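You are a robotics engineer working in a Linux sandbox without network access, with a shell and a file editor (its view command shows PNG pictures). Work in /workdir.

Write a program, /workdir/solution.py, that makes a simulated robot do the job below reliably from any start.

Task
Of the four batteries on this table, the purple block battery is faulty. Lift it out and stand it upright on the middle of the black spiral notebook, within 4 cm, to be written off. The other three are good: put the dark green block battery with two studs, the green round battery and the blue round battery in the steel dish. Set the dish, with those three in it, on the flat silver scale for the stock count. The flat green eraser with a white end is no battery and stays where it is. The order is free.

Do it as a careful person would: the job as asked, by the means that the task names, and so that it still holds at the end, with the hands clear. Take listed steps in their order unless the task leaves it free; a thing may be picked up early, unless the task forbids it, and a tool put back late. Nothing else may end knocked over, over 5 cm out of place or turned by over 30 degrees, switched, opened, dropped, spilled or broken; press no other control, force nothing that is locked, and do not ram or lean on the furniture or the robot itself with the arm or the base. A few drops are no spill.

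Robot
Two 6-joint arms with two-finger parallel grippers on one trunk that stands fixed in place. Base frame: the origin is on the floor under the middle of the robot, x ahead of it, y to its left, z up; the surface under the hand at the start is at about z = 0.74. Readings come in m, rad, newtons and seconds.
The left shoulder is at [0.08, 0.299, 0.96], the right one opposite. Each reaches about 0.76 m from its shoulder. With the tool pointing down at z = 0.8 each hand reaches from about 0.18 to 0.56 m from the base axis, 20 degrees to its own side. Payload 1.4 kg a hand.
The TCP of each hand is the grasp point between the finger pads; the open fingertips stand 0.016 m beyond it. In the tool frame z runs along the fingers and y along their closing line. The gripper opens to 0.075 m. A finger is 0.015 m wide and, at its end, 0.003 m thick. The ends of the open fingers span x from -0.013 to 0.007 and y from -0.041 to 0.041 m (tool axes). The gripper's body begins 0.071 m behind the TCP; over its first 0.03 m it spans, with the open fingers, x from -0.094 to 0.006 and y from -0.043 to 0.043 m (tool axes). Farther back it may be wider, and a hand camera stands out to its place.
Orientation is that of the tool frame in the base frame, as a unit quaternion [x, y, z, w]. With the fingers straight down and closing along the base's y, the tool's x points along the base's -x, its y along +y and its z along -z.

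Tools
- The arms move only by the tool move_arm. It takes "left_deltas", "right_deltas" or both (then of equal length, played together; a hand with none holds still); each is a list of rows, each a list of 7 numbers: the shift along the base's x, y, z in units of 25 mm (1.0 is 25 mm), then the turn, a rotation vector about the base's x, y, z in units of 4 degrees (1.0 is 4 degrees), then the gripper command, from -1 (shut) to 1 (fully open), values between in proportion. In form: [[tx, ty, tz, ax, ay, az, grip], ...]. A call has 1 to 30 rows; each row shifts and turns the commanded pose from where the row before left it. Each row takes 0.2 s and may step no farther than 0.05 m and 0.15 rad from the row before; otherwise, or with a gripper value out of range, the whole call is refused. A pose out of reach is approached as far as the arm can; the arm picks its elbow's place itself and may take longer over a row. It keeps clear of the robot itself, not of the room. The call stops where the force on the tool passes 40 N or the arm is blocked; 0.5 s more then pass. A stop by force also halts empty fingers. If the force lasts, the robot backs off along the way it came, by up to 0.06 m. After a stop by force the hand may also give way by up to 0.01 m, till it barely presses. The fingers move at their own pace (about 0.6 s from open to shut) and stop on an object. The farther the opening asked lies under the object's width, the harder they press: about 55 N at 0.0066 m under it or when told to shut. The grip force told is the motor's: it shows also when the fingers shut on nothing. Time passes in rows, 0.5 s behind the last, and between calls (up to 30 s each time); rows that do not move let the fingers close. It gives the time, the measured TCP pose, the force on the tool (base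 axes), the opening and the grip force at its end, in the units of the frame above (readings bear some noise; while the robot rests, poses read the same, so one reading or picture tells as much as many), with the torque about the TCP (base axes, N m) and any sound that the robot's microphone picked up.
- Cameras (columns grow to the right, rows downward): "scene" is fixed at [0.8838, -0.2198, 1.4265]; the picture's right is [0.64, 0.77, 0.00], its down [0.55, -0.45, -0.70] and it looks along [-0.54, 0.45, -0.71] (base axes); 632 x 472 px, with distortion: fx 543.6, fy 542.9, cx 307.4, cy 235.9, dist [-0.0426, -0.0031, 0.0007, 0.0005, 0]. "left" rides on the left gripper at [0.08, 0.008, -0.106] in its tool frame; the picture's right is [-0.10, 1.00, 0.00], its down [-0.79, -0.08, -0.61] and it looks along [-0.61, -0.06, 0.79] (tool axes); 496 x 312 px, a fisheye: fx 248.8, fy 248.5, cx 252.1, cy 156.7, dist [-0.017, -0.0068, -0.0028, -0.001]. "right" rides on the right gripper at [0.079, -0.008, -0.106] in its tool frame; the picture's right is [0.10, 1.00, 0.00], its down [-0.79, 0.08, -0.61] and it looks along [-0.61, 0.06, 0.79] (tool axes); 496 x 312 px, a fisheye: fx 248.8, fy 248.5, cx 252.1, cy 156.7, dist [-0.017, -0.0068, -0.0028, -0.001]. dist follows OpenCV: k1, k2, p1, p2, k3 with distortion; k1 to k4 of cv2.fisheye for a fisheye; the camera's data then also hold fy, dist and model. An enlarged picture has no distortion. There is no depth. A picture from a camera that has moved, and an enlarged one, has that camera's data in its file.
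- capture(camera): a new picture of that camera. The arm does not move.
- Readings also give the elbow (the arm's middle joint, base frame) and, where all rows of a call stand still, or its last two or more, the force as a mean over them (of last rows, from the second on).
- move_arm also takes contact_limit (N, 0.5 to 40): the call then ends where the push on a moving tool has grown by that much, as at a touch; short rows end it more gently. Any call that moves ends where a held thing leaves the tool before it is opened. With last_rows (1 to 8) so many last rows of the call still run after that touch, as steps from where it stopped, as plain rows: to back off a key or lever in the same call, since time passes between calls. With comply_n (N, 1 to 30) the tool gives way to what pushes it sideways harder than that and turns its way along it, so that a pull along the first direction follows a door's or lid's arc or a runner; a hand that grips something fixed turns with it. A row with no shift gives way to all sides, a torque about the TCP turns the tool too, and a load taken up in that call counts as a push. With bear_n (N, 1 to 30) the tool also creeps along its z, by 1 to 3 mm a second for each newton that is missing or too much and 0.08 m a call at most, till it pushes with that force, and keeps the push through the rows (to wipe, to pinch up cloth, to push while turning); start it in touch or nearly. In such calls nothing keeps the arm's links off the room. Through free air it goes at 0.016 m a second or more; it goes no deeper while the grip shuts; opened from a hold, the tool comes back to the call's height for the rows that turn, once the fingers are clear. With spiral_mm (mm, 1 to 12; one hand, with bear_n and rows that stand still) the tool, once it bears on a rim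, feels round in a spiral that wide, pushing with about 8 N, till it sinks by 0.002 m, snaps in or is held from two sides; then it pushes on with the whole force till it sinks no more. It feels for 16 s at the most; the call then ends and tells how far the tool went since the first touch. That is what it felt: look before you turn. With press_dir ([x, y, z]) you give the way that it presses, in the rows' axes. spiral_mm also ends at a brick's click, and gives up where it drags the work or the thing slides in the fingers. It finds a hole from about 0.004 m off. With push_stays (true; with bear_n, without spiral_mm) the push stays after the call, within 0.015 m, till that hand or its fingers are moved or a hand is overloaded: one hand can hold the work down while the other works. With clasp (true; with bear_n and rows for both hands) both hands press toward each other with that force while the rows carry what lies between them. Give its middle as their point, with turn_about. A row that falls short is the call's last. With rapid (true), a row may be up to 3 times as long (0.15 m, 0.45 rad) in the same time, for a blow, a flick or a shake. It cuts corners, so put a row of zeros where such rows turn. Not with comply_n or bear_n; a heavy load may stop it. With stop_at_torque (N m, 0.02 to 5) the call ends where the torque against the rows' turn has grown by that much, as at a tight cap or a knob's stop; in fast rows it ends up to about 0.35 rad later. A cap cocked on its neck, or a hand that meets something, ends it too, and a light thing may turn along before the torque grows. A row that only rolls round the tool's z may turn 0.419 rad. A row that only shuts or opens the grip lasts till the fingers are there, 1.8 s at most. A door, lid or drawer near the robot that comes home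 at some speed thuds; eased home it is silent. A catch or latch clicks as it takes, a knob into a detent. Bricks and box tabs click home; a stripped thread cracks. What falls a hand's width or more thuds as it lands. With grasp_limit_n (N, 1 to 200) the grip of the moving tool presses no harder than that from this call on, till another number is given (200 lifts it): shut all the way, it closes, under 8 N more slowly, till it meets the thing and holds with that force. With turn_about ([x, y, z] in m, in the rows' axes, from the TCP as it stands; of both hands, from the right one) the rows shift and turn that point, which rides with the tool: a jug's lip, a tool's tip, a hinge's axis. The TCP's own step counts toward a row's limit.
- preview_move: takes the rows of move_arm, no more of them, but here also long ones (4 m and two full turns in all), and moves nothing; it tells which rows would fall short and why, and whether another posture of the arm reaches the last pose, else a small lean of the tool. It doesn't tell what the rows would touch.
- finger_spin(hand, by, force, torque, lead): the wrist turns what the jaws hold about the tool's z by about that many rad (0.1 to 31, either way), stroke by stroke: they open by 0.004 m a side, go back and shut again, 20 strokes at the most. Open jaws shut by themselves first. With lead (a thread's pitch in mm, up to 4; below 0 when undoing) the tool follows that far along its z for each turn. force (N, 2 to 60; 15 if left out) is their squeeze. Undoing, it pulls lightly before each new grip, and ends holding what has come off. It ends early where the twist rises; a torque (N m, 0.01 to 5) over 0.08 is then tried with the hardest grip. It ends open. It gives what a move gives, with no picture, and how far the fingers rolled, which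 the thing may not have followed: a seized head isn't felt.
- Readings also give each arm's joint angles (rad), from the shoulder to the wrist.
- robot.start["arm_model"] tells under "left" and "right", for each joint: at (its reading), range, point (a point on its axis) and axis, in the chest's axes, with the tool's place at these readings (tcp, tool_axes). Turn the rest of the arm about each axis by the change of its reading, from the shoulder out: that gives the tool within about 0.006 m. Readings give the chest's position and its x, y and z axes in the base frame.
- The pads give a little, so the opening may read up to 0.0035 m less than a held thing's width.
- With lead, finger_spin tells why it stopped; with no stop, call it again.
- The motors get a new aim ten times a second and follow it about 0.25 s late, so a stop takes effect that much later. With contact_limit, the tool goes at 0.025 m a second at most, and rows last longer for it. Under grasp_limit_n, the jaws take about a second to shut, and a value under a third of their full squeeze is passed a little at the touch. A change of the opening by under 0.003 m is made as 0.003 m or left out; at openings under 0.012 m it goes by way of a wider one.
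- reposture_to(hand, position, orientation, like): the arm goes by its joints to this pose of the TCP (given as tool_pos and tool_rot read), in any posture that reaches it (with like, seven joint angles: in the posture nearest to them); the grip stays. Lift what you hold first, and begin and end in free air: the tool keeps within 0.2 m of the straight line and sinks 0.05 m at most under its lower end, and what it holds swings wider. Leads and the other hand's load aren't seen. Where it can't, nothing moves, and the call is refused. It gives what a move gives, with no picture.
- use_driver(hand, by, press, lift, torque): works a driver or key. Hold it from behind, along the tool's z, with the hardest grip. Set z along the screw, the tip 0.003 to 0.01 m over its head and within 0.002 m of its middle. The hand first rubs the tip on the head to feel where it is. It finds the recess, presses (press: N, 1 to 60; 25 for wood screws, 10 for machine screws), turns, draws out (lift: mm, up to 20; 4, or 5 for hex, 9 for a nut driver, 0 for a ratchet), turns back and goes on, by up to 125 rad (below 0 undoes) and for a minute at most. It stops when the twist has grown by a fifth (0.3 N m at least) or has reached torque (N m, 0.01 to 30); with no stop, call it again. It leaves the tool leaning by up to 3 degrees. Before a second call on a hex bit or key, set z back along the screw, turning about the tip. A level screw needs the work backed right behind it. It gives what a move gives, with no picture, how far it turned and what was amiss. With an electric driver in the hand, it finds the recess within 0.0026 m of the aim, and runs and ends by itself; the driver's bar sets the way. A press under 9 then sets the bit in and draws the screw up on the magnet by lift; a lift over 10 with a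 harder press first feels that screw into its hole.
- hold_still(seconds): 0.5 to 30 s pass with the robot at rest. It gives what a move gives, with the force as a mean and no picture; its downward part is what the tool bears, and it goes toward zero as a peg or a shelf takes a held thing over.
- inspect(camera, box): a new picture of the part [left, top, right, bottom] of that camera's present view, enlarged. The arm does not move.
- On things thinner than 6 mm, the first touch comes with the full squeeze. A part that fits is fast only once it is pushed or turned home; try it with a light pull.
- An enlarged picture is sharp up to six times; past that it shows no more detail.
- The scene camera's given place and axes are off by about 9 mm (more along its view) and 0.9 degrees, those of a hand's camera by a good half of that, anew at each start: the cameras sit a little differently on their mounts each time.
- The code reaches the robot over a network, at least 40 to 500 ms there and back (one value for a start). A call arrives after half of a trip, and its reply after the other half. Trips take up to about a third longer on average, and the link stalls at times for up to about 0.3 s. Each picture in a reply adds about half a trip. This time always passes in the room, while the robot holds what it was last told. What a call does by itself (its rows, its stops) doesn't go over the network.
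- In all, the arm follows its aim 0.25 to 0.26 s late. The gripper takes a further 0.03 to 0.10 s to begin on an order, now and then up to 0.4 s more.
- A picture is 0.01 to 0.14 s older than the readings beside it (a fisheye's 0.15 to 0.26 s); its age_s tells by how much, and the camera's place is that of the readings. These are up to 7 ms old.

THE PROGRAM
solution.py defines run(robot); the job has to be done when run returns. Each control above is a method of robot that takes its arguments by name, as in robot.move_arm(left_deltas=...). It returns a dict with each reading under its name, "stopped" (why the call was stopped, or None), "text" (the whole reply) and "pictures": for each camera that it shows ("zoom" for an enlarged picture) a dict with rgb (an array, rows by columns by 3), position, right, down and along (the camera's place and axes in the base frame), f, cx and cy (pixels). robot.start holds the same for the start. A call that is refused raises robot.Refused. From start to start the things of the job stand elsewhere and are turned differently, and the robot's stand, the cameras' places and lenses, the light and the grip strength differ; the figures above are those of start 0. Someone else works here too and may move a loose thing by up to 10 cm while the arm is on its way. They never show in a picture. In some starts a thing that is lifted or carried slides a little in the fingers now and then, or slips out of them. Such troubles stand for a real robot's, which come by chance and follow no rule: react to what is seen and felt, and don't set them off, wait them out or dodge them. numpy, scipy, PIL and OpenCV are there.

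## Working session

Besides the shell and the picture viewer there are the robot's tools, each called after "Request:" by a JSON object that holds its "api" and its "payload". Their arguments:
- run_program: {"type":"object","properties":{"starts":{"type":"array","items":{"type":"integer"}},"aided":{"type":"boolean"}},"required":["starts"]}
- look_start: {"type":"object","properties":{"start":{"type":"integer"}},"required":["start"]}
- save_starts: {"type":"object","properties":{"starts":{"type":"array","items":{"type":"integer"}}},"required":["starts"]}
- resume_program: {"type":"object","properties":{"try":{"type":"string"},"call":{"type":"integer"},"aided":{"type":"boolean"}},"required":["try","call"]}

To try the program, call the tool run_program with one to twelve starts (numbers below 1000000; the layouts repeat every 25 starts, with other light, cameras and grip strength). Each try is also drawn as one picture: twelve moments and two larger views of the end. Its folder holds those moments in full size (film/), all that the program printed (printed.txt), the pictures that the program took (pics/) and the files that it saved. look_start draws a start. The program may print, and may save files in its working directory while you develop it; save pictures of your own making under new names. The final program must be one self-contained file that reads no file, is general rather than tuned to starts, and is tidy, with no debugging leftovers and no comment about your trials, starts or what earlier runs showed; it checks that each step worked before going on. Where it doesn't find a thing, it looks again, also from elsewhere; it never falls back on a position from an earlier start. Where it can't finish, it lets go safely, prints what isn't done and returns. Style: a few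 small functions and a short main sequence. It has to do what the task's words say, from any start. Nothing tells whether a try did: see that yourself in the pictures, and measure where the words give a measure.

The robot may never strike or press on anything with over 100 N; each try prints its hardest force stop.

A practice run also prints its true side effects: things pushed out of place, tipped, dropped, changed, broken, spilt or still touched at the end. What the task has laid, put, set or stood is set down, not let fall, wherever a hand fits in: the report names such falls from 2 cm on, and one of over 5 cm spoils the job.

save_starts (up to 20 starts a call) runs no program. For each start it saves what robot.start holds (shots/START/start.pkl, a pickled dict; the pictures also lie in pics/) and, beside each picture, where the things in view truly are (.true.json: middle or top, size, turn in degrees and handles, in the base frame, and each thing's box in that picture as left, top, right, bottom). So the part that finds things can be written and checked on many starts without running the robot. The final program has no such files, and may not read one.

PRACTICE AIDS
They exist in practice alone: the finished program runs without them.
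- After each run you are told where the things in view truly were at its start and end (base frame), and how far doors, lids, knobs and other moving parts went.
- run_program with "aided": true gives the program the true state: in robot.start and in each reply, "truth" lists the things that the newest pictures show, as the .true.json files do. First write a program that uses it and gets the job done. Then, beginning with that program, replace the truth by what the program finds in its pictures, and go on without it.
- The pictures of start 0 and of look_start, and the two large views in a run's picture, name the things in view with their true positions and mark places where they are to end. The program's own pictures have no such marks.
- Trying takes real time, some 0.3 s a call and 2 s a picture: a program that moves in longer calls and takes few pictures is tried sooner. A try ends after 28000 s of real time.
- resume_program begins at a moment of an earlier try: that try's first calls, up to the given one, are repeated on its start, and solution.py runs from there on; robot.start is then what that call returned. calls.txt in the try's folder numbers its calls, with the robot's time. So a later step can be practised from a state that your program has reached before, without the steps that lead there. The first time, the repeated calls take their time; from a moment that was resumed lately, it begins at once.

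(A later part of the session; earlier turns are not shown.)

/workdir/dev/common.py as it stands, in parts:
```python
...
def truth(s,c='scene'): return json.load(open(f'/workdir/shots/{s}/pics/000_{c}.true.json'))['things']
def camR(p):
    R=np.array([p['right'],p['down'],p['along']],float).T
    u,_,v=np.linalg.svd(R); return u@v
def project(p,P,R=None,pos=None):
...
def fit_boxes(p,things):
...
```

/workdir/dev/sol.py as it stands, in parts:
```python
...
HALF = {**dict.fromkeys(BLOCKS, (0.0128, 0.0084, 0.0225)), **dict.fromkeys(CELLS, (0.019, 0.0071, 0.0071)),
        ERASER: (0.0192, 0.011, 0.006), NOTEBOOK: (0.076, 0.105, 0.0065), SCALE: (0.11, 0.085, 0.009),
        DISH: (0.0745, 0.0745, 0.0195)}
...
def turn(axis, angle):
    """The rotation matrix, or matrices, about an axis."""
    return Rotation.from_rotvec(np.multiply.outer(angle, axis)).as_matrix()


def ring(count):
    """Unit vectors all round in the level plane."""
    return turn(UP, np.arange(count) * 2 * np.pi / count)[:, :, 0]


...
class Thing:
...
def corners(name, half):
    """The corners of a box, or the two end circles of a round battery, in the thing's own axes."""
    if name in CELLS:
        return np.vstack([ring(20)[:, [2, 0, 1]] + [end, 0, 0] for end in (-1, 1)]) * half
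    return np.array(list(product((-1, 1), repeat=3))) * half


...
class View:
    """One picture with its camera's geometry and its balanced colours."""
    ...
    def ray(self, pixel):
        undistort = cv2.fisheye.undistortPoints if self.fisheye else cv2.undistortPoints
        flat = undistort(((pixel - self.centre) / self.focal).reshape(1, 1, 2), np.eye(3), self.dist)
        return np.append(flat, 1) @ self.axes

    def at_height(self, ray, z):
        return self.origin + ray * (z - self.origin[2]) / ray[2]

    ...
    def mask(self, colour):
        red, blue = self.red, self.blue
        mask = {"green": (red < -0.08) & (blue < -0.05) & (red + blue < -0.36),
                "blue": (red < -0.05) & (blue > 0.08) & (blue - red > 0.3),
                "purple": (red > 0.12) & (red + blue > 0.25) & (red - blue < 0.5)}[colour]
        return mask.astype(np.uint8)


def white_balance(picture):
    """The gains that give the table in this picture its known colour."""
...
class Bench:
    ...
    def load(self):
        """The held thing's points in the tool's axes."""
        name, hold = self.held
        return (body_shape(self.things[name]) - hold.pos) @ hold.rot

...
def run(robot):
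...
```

View /workdir/runs/005_start0/film.png

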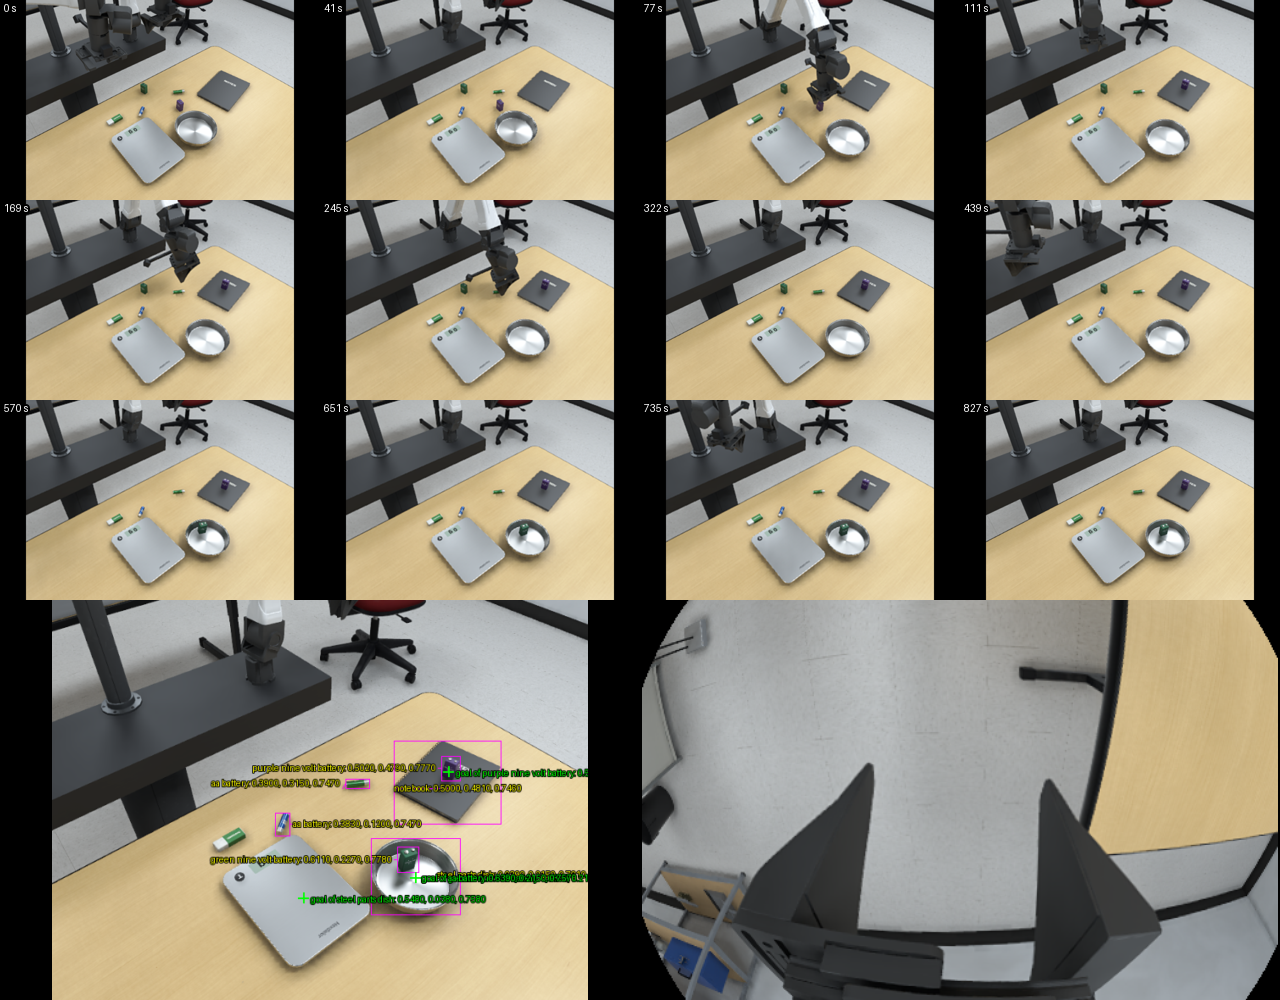

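```bash
cd /workdir/dev; cat > rl.py <<'E'
"""Helpers to look at a logged run."""
import sys,glob,json,pickle,numpy as np,cv2
import sol as S
np.set_printoptions(precision=4,suppress=True,linewidth=200)
def rundir(n): return glob.glob(f'/workdir/runs/{int(n):03d}_*')[0]
def pic(run,name):
    f=glob.glob(f'{rundir(run)}/pics/{name}*.png')[0]; j=json.load(open(f[:-4]+'.json'))
    j['rgb']=cv2.imread(f)[...,::-1].copy(); return j
def log(run):
    L=pickle.load(open(rundir(run)+'/log.pkl','rb')); files=sorted(f for f in glob.glob(rundir(run)+'/pics/*.png') if '/000_' not in f); k=0; out=[]
    for name,kw,r,pics in L:
        r=dict(r)
        if pics:
            r['files']=[]
            for c in pics: r['files'].append(files[k]); k+=1
            r['pics']=pics
        out.append((name,kw,r))
    return out
def getpic(r):
    (c,p),=r['pics'].items(); p=dict(p); p['rgb']=cv2.imread(r['files'][0])[...,::-1].copy(); return p
def sheet(ims,cols,out='/workdir/dev/v.png'):
    h=max(i.shape[0] for i in ims); w=max(i.shape[1] for i in ims); rows=(len(ims)+cols-1)//cols
    M=np.zeros((rows*h,cols*w,3),np.uint8)
    for k,i in enumerate(ims): M[k//cols*h:k//cols*h+i.shape[0],k%cols*w:k%cols*w+i.shape[1]]=i
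    cv2.imwrite(out,M[...,::-1])
E
python3 - <<'E'
from rl import *
ims=[]
g=S.white_balance(pic(5,'000_scene')); gl=S.white_balance(pic(5,'000_left'))
print(pic(5,'008').keys())
for n,gg in(('008',g),('101',gl)):
    p=pic(5,n); im=p['rgb']; ims.append(im)
sheet(ims+[pic(5,'100')['rgb'],pic(5,'052')['rgb']],2)
E
grep -n "green block battery left" ../runs/005_start0/printed.txt; awk '/PLAN green block/{f=1} f{print; n++} n>45{exit}' ../runs/005_start0/printed.txt | cut -c1-200
```

```text
dict_keys(['position', 'right', 'down', 'along', 'f', 'cx', 'cy', 'age_s', 'rgb'])
358:PLAN green block battery left pos [0.2943 0.2023 0.7754] z [ 0.   -0.41 -0.91] y [1. 0. 0.] gap 0.058 -> [0.6022 0.2086 0.779 ] y [-0.  1.  0.] dish 0.1s
477:PLAN green block battery left pos [0.2941 0.2024 0.7753] z [ 0.   -0.41 -0.91] y [1.   0.01 0.  ] gap 0.058 -> [0.6141 0.2177 0.779 ] y [0.25 0.97 0.  ] dish 0.2s
483:PLAN green block battery left pos [0.2929 0.2022 0.7753] z [ 0.15 -0.38 -0.91] y [0.93 0.36 0.  ] gap 0.058 -> [0.6124 0.209  0.779 ] y [0.15 0.99 0.  ] dish 0.1s
PLAN green block battery left pos [0.2943 0.2023 0.7754] z [ 0.   -0.41 -0.91] y [1. 0. 0.] gap 0.058 -> [0.6022 0.2086 0.779 ] y [-0.  1.  0.] dish 0.1s
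  #169 l n=29 d=[ 261.9 -338.  -133.1] g=1.00 -> t=383.8 [0.2992, 0.2222, 0.8049] F[-0.4, 0.8, -0.1] gap 0.0750  
  #170 capture {'camera': 'left'}
  seen by left
      green block battery [0.2831 0.1622 0.77  ] yaw 10 m 0.86
  #171 l n=29 d=[-259.9  337.   135.1] g=1.00 -> t=390.5 [0.0397, 0.5573, 0.9406] F[0.6, -3.4, -2.3] gap 0.0750  
  #172 capture {'camera': 'scene'}
  #173 inspect {'camera': 'scene', 'box': [219, 164, 336, 252]}
  #174 inspect {'camera': 'scene', 'box': [298, 171, 417, 260]}
  #175 inspect {'camera': 'scene', 'box': [148, 228, 281, 328]}
  #176 inspect {'camera': 'scene', 'box': [208, 211, 337, 307]}
  #177 inspect {'camera': 'scene', 'box': [411, 156, 526, 242]}
  seen by scene
      purple block battery [0.5047 0.4736 0.7749] yaw 17 m 0.93
      green round battery [0.3898 0.307  0.747 ] yaw 60 m 0.87
      eraser [0.3487 0.0257 0.7454] yaw 89 m 0.81
      green block battery [0.2941 0.1991 0.7623] yaw -0 m 0.78
  #178 l n=18 d=[ 257.1 -386.7   39.4] g=1.00 -> t=397.4 [0.2949, 0.1706, 0.9786] F[1.3, 0.2, -0.1] gap 0.0750  
  #179 capture {'camera': 'left'}
  seen by left
      green block battery [0.2914 0.1855 0.7547] yaw 12 m 0.87
      purple block battery [0.5112 0.4852 0.77  ] yaw 16 m 0.85
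      eraser [ 0.3493 -0.0054  0.7399] yaw 90 m 0.70
      green round battery [0.3912 0.3072 0.7393] yaw 61 m 0.70
  #180 l n=18 d=[-255.6  388.6  -38.6] g=1.00 -> t=402.1 [0.0426, 0.5606, 0.9427] F[-0.3, 1.4, 1.4] gap 0.0750  
  #181 r n=18 d=[260.  388.5  38.8] g=1.00 -> t=406.3 [0.2977, -0.1686, 0.9803] F[-1.0, -1.7, -0.8] gap 0.0750  
  #182 capture {'camera': 'right'}
  seen by right
      green block battery [0.2977 0.2546 0.7519] yaw 74 m 0.63 LYING z=[0.3 1.  0. ]
      green round battery [0.3644 0.0611 0.7383] yaw 89 m 0.58
  #183 r n=18 d=[-258.4 -390.6  -40.3] g=1.00 -> t=411.0 [0.0376, -0.5665, 0.9378] F[0.4, -4.3, 0.3] gap 0.0750  
  #184 l n=13 d=[ 275.4 -180.4   37.8] g=1.00 -> t=414.2 [0.3165, 0.3761, 0.9772] F[-4.4, 0.2, -2.6] gap 0.0750  
  #185 capture {'camera': 'left'}
  seen by left
      purple block battery [0.5136 0.4675 0.7648] yaw 15 m 0.84
      green round battery [0.389  0.2843 0.7435] yaw 61 m 0.77
      green block battery [0.2888 0.1635 0.7584] yaw 17 m 0.68
      eraser [ 0.3511 -0.0326  0.7416] yaw 89 m 0.64
  #186 l n=13 d=[-277.2  183.1  -37.2] g=1.00 -> t=417.8 [0.0414, 0.5614, 0.9445] F[0.8, 0.8, 2.5] gap 0.0750  
  #187 r n=12 d=[280.4 186.3  42.2] g=1.00 -> t=420.8 [0.3181, -0.3756, 0.9866] F[-4.5, 0.6, -2.5] gap 0.0750  
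  #188 capture {'camera': 'right'}
  seen by right
  #189 r n=12 d=[-278.8 -183.6  -46.6] g=1.00 -> t=424.1 [0.0439, -0.5587, 0.9367] F[0.1, 2.9, -0.5] gap 0.0750  
  #190 l n=22 d=[ 164.5 -488.1   35.9] g=1.00 -> t=429.1 [0.2042, 0.0759, 0.9775] F[-2.7, 5.6, -3.9] gap 0.0750  
  #191 capture {'camera': 'left'}
  seen by left
```

View /workdir/dev/v.png

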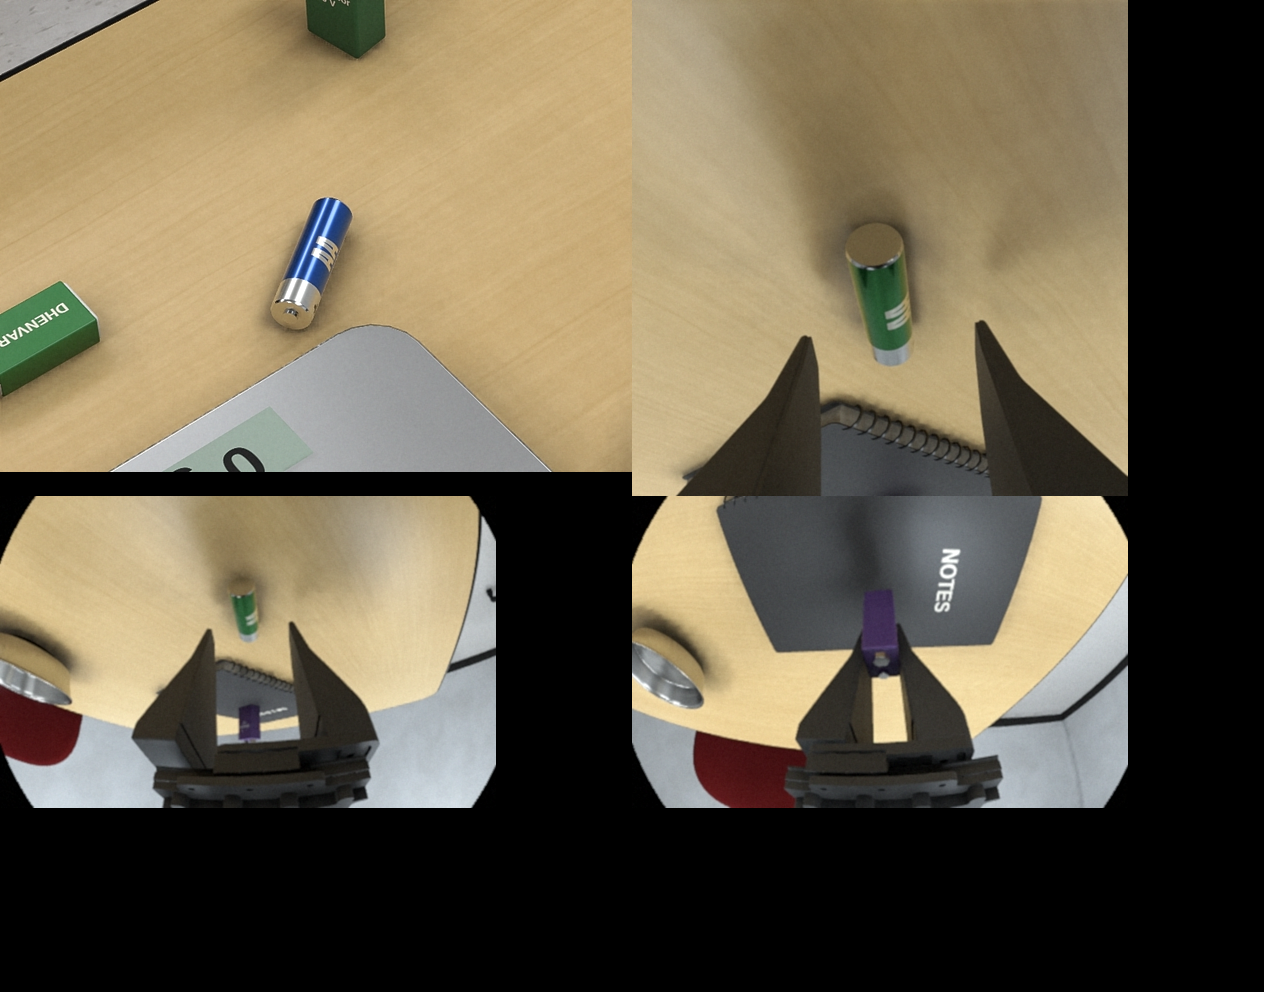

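```bash
cd /workdir/runs/005_start0; sed -n 470,530p printed.txt | cut -c1-210; grep -n Setback printed.txt; tail -5 calls.txt
```

```text
      green round battery [0.3897 0.3069 0.747 ] yaw 60 m 0.87
      green block battery [0.2941 0.1992 0.7623] yaw 0 m 0.78
      eraser [0.3487 0.0257 0.7454] yaw 89 m 0.81
      purple block battery [0.5044 0.4743 0.7743] yaw 17 m 0.93
      notebook [0.5075 0.4744 0.7455] yaw 11 m 0.38
      scale [0.527  0.0339 0.7471] yaw -0 m 0.77
      dish [0.6376 0.2085 0.7611] yaw 0 m 0.67
PLAN green block battery left pos [0.2941 0.2024 0.7753] z [ 0.   -0.41 -0.91] y [1.   0.01 0.  ] gap 0.058 -> [0.6141 0.2177 0.779 ] y [0.25 0.97 0.  ] dish 0.2s
  #220 l n=29 d=[ 243.7 -373.5 -128.2] g=1.00 -> t=506.1 [0.2856, 0.1831, 0.8119] F[5.5, -1.0, -1.3] gap 0.0750  
  #221 capture {'camera': 'left'}
  seen by left
      green block battery [0.2971 0.2067 0.7628] yaw 21 m 0.76
LINE UP green block battery [0.2941 0.1992 0.7623] yaw 21 m 0.76 offset [0.0038 0.0116 0.0187] mount [-0.0002  0.0006 -0.0042]
PLAN green block battery left pos [0.2929 0.2022 0.7753] z [ 0.15 -0.38 -0.91] y [0.93 0.36 0.  ] gap 0.058 -> [0.6124 0.209  0.779 ] y [0.15 0.99 0.  ] dish 0.1s
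  #222 l n=5 d=[3.5 7.5 5.4] g=0.54 -> t=508.1 [0.288, 0.1875, 0.819] F[3.8, -2.4, -1.2] gap 0.0580  
  #223 capture {'camera': 'left'}
  seen by left
      green block battery [0.2991 0.2064 0.7701] yaw 12 m 0.91
LINE UP green block battery [0.2941 0.1992 0.7623] yaw 12 m 0.91 offset [-0.0012  0.0043  0.011 ] mount [-0.0002  0.0006 -0.0042]
  #224 l n=1 d=[ 6.1 10.3  0. ] g=0.54 -> t=509.3 [0.2939, 0.1982, 0.8187] F[2.5, 0.1, -0.7] gap 0.0580  
  #225 l n=4 d=[  0.    0.  -15.9] g=0.54 6-> t=510.7 [0.2958, 0.1979, 0.8047] F[0.7, -0.9, 2.2] gap 0.0580  
  #226 capture {'camera': 'left'}
  #227 inspect {'camera': 'left', 'box': [146, 23, 340, 145]}
CLOSE green block battery [0.2941 0.1992 0.7623] yaw 13 m 0.93 offset [-0.0002  0.001   0.0057]
  #228 l n=4 d=[-2.3  3.5  0. ] g=0.54 -> t=512.4 [0.29, 0.203, 0.8019] F[-1.2, 0.3, 0.7] gap 0.0580  
  #229 l n=1 d=[ 3.5 -1.6  2.8] g=0.54 -> t=513.2 [0.2934, 0.2019, 0.8049] F[-3.2, 0.5, -0.1] gap 0.0580  
  #230 l n=9 d=[  0.    0.  -35.3] g=0.54 6-> t=515.6 [0.2968, 0.2021, 0.7714] F[-1.0, -0.5, 3.5] gap 0.0580  
  #231 l n=2 d=[0. 0. 0.] g=-1.00 -> t=516.8 [0.2959, 0.2012, 0.7703] F[2.3, 0.8, 3.0] gap 0.0252  
  #232 l n=26 d=[316.6   6.8  72. ] g=-1.00 -> t=522.7 [0.612, 0.2067, 0.8466] F[4.9, -0.7, 0.3] gap 0.0252  
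  #233 l n=1 d=[ 0.5  1.3 -4.3] g=-1.00 -> t=523.5 [0.6125, 0.2082, 0.8407] F[4.6, -0.9, 0.3] gap 0.0252  
  #234 capture {'camera': 'left'}
  seen by left
AIM dish [0.6402 0.2175 0.7611] yaw 0 m 0.65 was [0.6376 0.2085 0.7611] -> green block battery [0.6106 0.2297 0.7661] yaw 66 m 1.50
  #235 l n=7 d=[ -4.7  21.9 -46.4] g=-1.00 -> t=525.8 [0.6072, 0.2316, 0.792] F[3.1, -0.9, -0.9] gap 0.0252  
  #236 l n=1 d=[ 0.6 -1.5  2.3] g=-1.00 -> t=526.6 [0.6056, 0.2302, 0.7943] F[-1.0, 0.7, -1.4] gap 0.0252  
  #237 l n=14 d=[  0.    0.  -55.9] g=-1.00 6-> t=527.5 [0.6046, 0.2304, 0.7937] F[-7.1, 0.7, -0.1] gap 0.0252 stopped in row 2 (left hand): the force on the tool changed by as much as was asked; the commanded 
  #238 l n=14 d=[  0.    0.  -55.3] g=-1.00 8-> t=528.8 [0.605, 0.2305, 0.7913] F[0.3, -1.7, -1.6] gap 0.0252 stopped in row 3 (left hand): the force on the tool changed by as much as was asked; the commanded p
  #239 l n=2 d=[0. 0. 0.] g=0.16 -> t=530.0 [0.6055, 0.2305, 0.7916] F[-4.8, 0.3, -0.5] gap 0.0432  
  #240 l n=4 d=[ 0.   0.  52.7] g=0.16 -> t=531.4 [0.606, 0.2294, 0.8342] F[8.0, -1.3, -2.7] gap 0.0432  
  #241 l n=2 d=[0. 0. 0.] g=1.00 -> t=532.6 [0.606, 0.2291, 0.834] F[0.6, 0.9, -0.7] gap 0.0750  
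  #242 capture {'camera': 'left'}
  seen by left
      green block battery [0.6119 0.2248 0.7656] yaw 73 m 0.79
  #243 l n=28 d=[-566.7  330.1  106. ] g=1.00 -> t=539.1 [0.0422, 0.5625, 0.9516] F[0.4, -1.1, -1.5] gap 0.0750  
  #244 capture {'camera': 'scene'}
  #245 inspect {'camera': 'scene', 'box': [298, 171, 417, 260]}
  #246 inspect {'camera': 'scene', 'box': [147, 229, 281, 328]}
  #247 inspect {'camera': 'scene', 'box': [346, 248, 484, 352]}
  #248 inspect {'camera': 'scene', 'box': [208, 211, 337, 307]}
  #249 inspect {'camera': 'scene', 'box': [411, 156, 526, 242]}
  seen by scene
      purple block battery [0.5045 0.474  0.7746] yaw 17 m 0.92
      green round battery [0.3898 0.3071 0.7469] yaw 60 m 0.86
      green block battery [0.5974 0.2312 0.7657] yaw 66 m 0.81
      eraser [0.3486 0.0258 0.7454] yaw 89 m 0.81
  #250 l n=18 d=[ 254.6 -391.9   28.4] g=1.00 -> t=546.4 [0.2953, 0.1695, 0.9816] F[-5.4, 3.4, -3.8] gap 0.0750  
  #251 capture {'camera': 'left'}
  seen by left
      purple block battery [0.5007 0.489  0.7672] yaw 22 m 0.84
      green round battery [0.6149 0.2398 0.7566] yaw 8 m 0.80
      eraser [0.3478 0.0216 0.7328] yaw 90 m 0.59
159:Setback: the green round battery is not between the fingers
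229:Setback: the green round battery is not between the fingers
300:Setback: the green round battery is not between the fingers
420:Setback: the green block battery is 4 cm from where it was expected
584:Setback: the fingers met something above the dish
660:Setback: the fingers met something above the dish
733:Setback: the fingers met something above the dish
365 810.9 s capture
366 816.2 s move_arm
367 821.2 s move_arm
368 821.3 s capture
369 826.6 s move_arm
```

```bash
cd /workdir/dev; python3 - <<'E'
from rl import *
L=log(5)
ims=[]
for k in (247,234,242,170):
    ims.append(getpic(L[k-1][2])['rgb']); print(L[k-1][2]['files'])
for k,(n,kw,r) in enumerate(L):
    if 'truth' in r and k+1 in(247,242): print(r['truth'])
sheet(ims,2)
E
sed -n 565,585p ../runs/005_start0/printed.txt | cut -c1-200
```

```text
['/workdir/runs/005_start0/pics/286_zoom.png']
['/workdir/runs/005_start0/pics/273_left.png']
['/workdir/runs/005_start0/pics/281_left.png']
['/workdir/runs/005_start0/pics/204_left.png']
[{'name': 'purple nine volt battery', 'centre': [0.502, 0.479, 0.777], 'size': [0.026, 0.017, 0.048], 'yaw': 15.0, 'tilt': 0, 'foot_top_z': [0.753, 0.801]}, {'name': 'notebook', 'centre': [0.5, 0.481, 0.746], 'size': [0.155, 0.21, 0.013], 'yaw': 11.0, 'tilt': 0, 'foot_top_z': [0.74, 0.753]}, {'name': 'green nine volt battery', 'centre': [0.602, 0.23, 0.778], 'size': [0.026, 0.017, 0.048], 'yaw': 67.0, 'tilt': 0, 'foot_top_z': [0.754, 0.802]}, {'name': 'steel parts dish', 'centre': [0.639, 0.215, 0.761], 'size': [0.15, 0.146, 0.042], 'yaw': 92.0, 'tilt': 0, 'foot_top_z': [0.74, 0.782]}, {'name': 'aa battery', 'centre': [0.39, 0.315, 0.747], 'size': [0.05, 0.014, 0.015], 'yaw': -119.0, 'tilt': 0, 'foot_top_z': [0.74, 0.754]}, {'name': 'aa battery', 'centre': [0.383, 0.12, 0.747], 'size':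 [0.05, 0.014, 0.015], 'yaw': 127.0, 'tilt': 0, 'foot_top_z': [0.74, 0.754]}, {'name': 'bench scale pan', 'top': [0.548, 0.038, 0.758], 'size': [0.146, 0.14], 'yaw': -90.0}, {'name': 'bench scale', 'centre': [0.53, 0.038, 0.749], 'size': [0.17, 0.22, 0.018], 'yaw': -90.0, 'tilt': 0, 'foot_top_z': [0.74, 0.758]}, {'name': 'bench scale tare button', 'centre': [0.444, -0.017, 0.759], 'handles': [[0.444, -0.017, 0.761]], 'moves': 'slides', 'axis': [0.0, 0.0, -1.0], 'now': -0.0, 'shut_open': [0.0, 0.002]}, {'name': 'eraser', 'centre': [0.35, 0.018, 0.746], 'size': [0.062, 0.022, 0.012], 'yaw': -90.0, 'tilt': 0, 'foot_top_z': [0.74, 0.752]}, {'name': 'far swivel chair seat', 'centre': [0.925, 0.236, 0.553], 'moves': 'turns', 'axis': [0.0, 0.0, 1.0], 'pivot': [0.835, 0.235, 0.38], 'now': 0.0, 'shut_open': [0.0, 360.0]}]
[{'name': 'purple nine volt battery', 'centre': [0.502, 0.479, 0.777], 'size': [0.026, 0.017, 0.048], 'yaw': 15.0, 'tilt': 0, 'foot_top_z': [0.753, 0.801]}, {'name': 'notebook', 'centre': [0.5, 0.481, 0.746], 'size': [0.155, 0.21, 0.013], 'yaw': 11.0, 'tilt': 0, 'foot_top_z': [0.74, 0.753]}, {'name': 'green nine volt battery', 'centre': [0.602, 0.23, 0.778], 'size': [0.026, 0.017, 0.048], 'yaw': 67.0, 'tilt': 0, 'foot_top_z': [0.754, 0.802]}, {'name': 'steel parts dish', 'centre': [0.639, 0.215, 0.761], 'size': [0.15, 0.146, 0.042], 'yaw': 92.0, 'tilt': 0, 'foot_top_z': [0.74, 0.782]}, {'name': 'aa battery', 'centre': [0.39, 0.315, 0.747], 'size': [0.05, 0.014, 0.015], 'yaw': -119.0, 'tilt': 0, 'foot_top_z': [0.74, 0.754]}, {'name': 'aa battery', 'centre': [0.383, 0.12, 0.747], 'size': [0.05, 0.014, 0.015], 'yaw': 127.0, 'tilt': 0, 'foot_top_z': [0.74, 0.754]}, {'name': 'bench scale pan', 'top': [0.548, 0.038, 0.758], 'size': [0.146, 0.14], 'yaw': -90.0}]
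      dish [0.6375 0.2086 0.7609] yaw 0 m 0.65
PLAN dish left pos [0.5691 0.2309 0.7725] z [ 0.18 -0.06 -0.98] y [-0.93  0.3  -0.19] gap 0.034 -> [0.4844 0.0731 0.7869] y [-0.82  0.54 -0.19] scale 0.6s
  #268 l n=27 d=[ 529.3 -323.3 -109.9] g=1.00 -> t=600.5 [0.5721, 0.2303, 0.8352] F[2.9, 0.1, 0.2] gap 0.0750  
  #269 capture {'camera': 'left'}
  seen by left
      green round battery [0.3793 0.321  0.7429] yaw 60 m 0.98
LINE UP dish [0.6375 0.2086 0.7609] yaw 0 m 0.69 offset [-0.0012 -0.0064  0.003 ] mount [ 0.0018  0.0008 -0.0045]
PLAN dish left pos [0.5691 0.2309 0.7725] z [ 0.18 -0.06 -0.98] y [-0.93  0.3  -0.19] gap 0.034 -> [0.4844 0.0731 0.7869] y [-0.82  0.54 -0.19] scale 0.3s
  #270 l n=1 d=[-1.9  7.   0. ] g=-0.09 -> t=602.8 [0.5719, 0.2356, 0.8343] F[0.2, -0.3, 0.3] gap 0.0335  
  #271 l n=7 d=[  0.   0. -28.] g=-0.09 6-> t=605.2 [0.5718, 0.2366, 0.8109] F[-0.2, 0.1, 0.5] gap 0.0335 stopped in row 7 (left hand): the force on the tool changed by as much as was asked; the comma
  #272 l n=2 d=[ 0.   0.  -4.6] g=-0.09 8-> t=606.2 [0.5734, 0.2363, 0.8105] F[1.4, 0.2, 1.2] gap 0.0335  
  #273 capture {'camera': 'left'}
  seen by left
      green round battery [0.3811 0.3115 0.7445] yaw 59 m 0.97
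      purple block battery [0.5001 0.4941 0.7652] yaw 10 m 0.94
LINE UP dish [0.6375 0.2086 0.7609] yaw 0 m 0.69 offset [-0.0017 -0.0072  0.0027] mount [ 0.0018  0.0008 -0.0045]
  #274 l n=1 d=[-2.7  1.8  0. ] g=-0.09 -> t=607.6 [0.5706, 0.237, 0.8087] F[-3.4, -0.1, 0.1] gap 0.0335  
  #275 l n=10 d=[  0.    0.  -38.9] g=-0.09 6-> t=609.3 [0.575, 0.2355, 0.8083] F[0.1, 0.2, 0.0] gap 0.0335 stopped in row 6 (left hand): the force on the tool changed by as much as was asked; the com
  #276 l n=10 d=[  0.    0.  -38.5] g=-0.09 8-> t=611.0 [0.5786, 0.2336, 0.8074] F[-0.1, -0.3, -0.4] gap 0.0335 stopped in row 6 (left hand): the force on the tool changed by as much as was asked; the
Setback: the fingers met something above the dish
  #277 l n=28 d=[-539.3  325.6  132.6] g=-0.09 -> t=617.2 [0.041, 0.5624, 0.9383] F[-0.2, 4.0, 0.4] gap 0.0335  
```

View /workdir/dev/v.png

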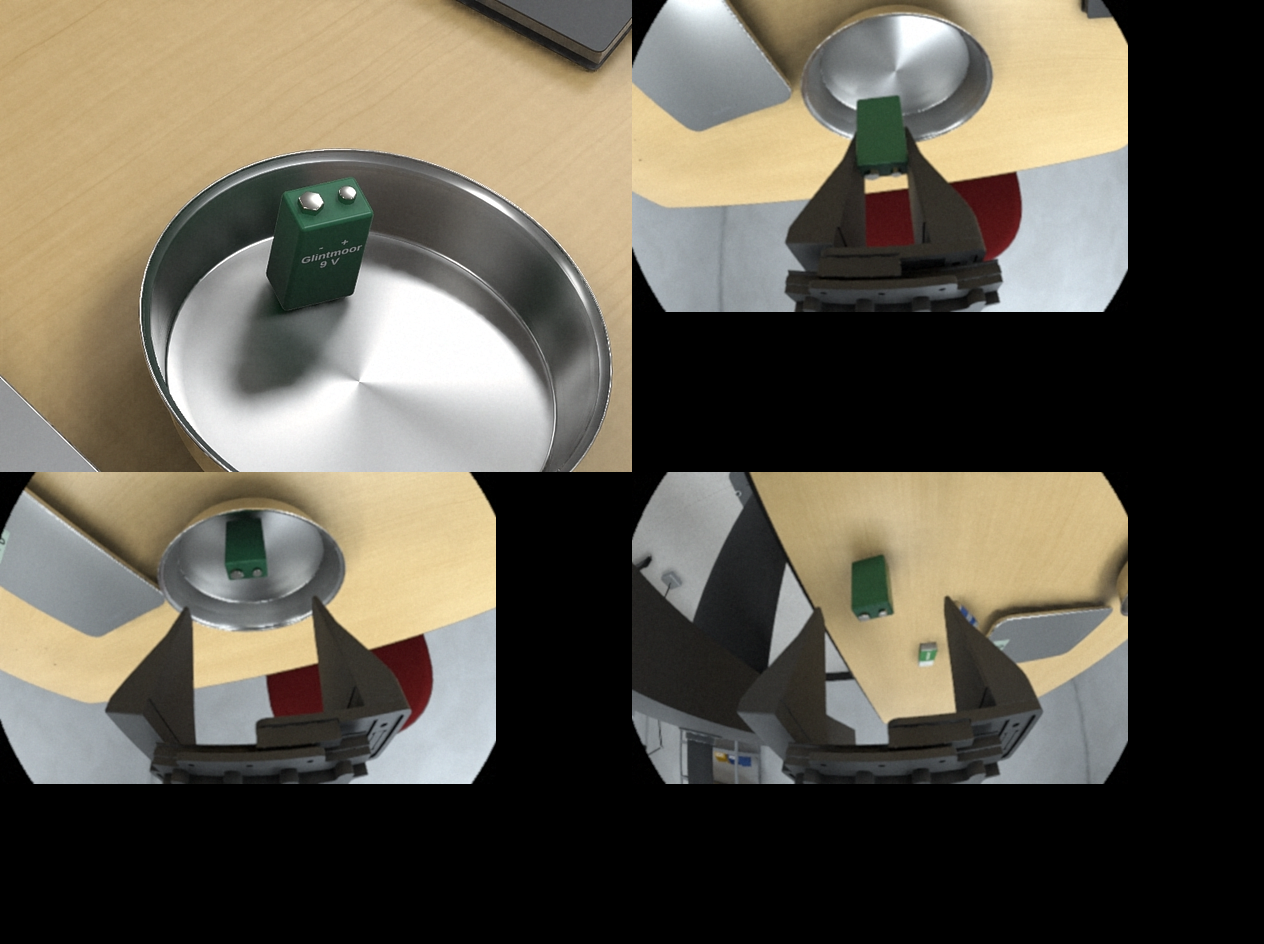

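```bash
cd /workdir/dev; python3 - <<'E'
from rl import *
from common import *
L=log(5); z=getpic(L[246][2]); p=dict(load(0)['pictures']['scene']); x,e=fit_boxes(p,truth(0)); print(x,e)
R=Rot.from_rotvec(x[:3]).as_matrix()@camR(z); z['position']=z['position']+x[3:]; z['right'],z['down'],z['along']=R.T
v=S.View(z); c=np.array([.639,.215,0])
r=v.ray(np.array([359.,381.]))
for h in(.742,.748,.754,.757): print(h,v.at_height(r,h))
im=cv2.resize(z['rgb'],None,fx=2,fy=2)
def circ(R_,h,col):
    for q in v.project(S.ring(90)*R_+c+[0,0,h]): cv2.circle(im,tuple((q*2+.5).astype(int)),1,col,-1)
circ(.074,.782,(255,0,0)); circ(.0745,.779,(255,255,0)); circ(.063,.754,(0,0,255)); circ(.063,.742,(0,255,255))
t=S.Thing(S.GREEN_BLOCK,np.array([.602,.23,.7765]),S.turn(S.UP,np.radians(67)))
for q in v.project(S.corners(t.name,S.HALF[t.name])@t.rot.T+t.pos): cv2.circle(im,tuple((q*2+.5).astype(int)),3,(255,0,255),-1)
sheet([im],1)
E
```

```text
[ 0.0047  0.0121  0.0113  0.0181  0.0025 -0.0022] 0.2770934062745738
0.742 [0.639  0.2198 0.742 ]
0.748 [0.6413 0.2159 0.748 ]
0.754 [0.6436 0.2121 0.754 ]
0.757 [0.6448 0.2102 0.757 ]
```

View /workdir/dev/v.png

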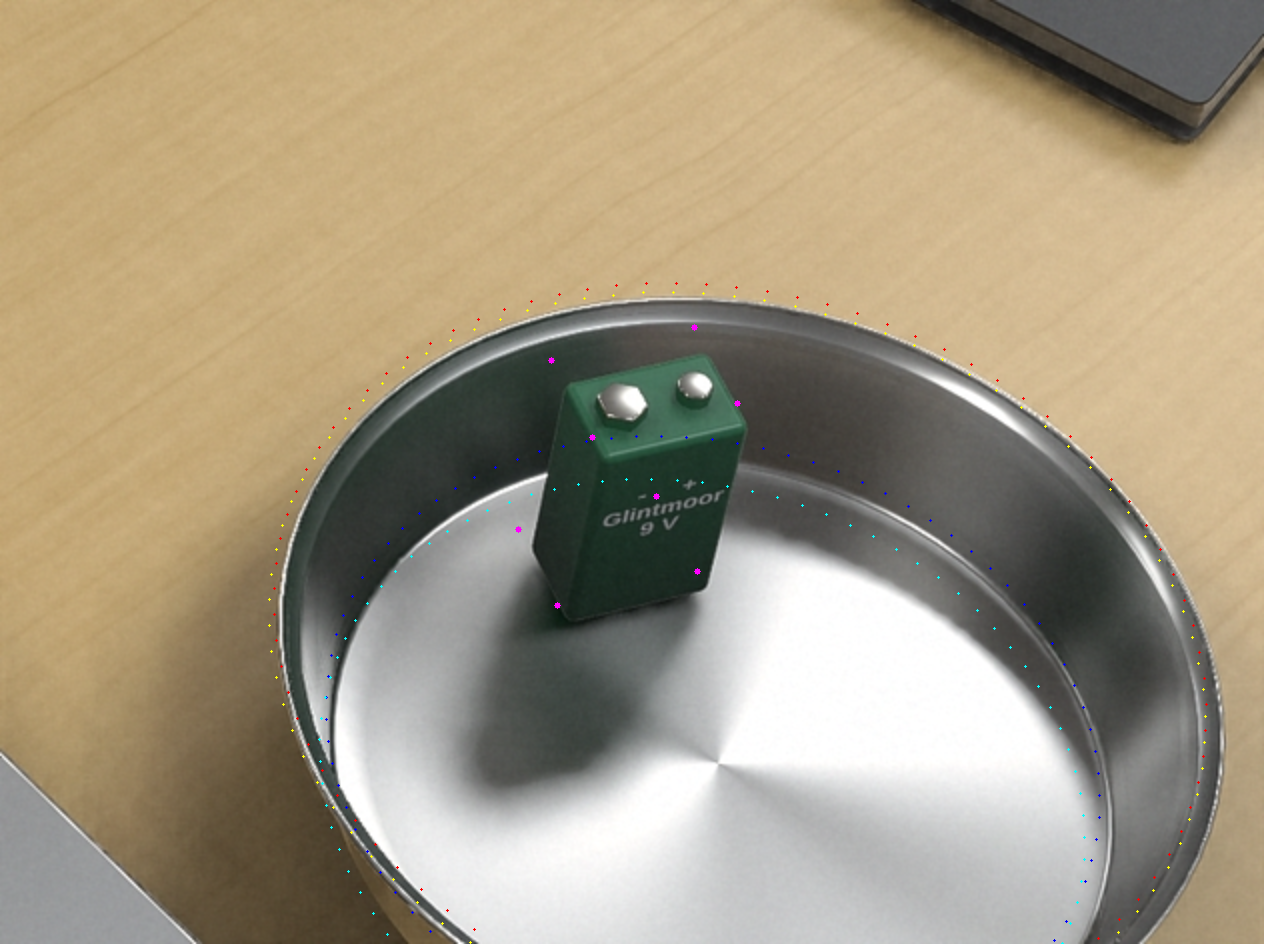

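```bash
cd /workdir/dev; python3 - <<'E'
from rl import *
L=log(5); g=S.white_balance(pic(5,'000_scene')); gl=S.white_balance(pic(5,'000_left'))
ims=[]
for k,gg,box in((7,g,(220,150,420,350)),(5,g,(216,136,416,336)),(79,gl,(150,190,350,390)),(247,g,(220,140,420,340)),(227,gl,(130,150,370,390))):
    p=getpic(L[k-1][2]); v=S.View(p,gg); x0,y0,x1,y1=box
    im=p['rgb'].copy(); m=v.mask('green')|v.mask('blue')
    a=cv2.resize(im[y0:y1,x0:x1],(300,300)); 
    b=cv2.resize((m[y0:y1,x0:x1,None]*255*np.ones(3)).astype(np.uint8),(300,300))
    r=cv2.resize(np.clip(128+v.red[y0:y1,x0:x1,None]*400*np.ones(3),0,255).astype(np.uint8),(300,300))
    bl=cv2.resize(np.clip(128+v.blue[y0:y1,x0:x1,None]*200*np.ones(3),0,255).astype(np.uint8),(300,300))
    ims+=[a,b,r,bl]
sheet(ims,4)
E
```

```text
(no output)
```

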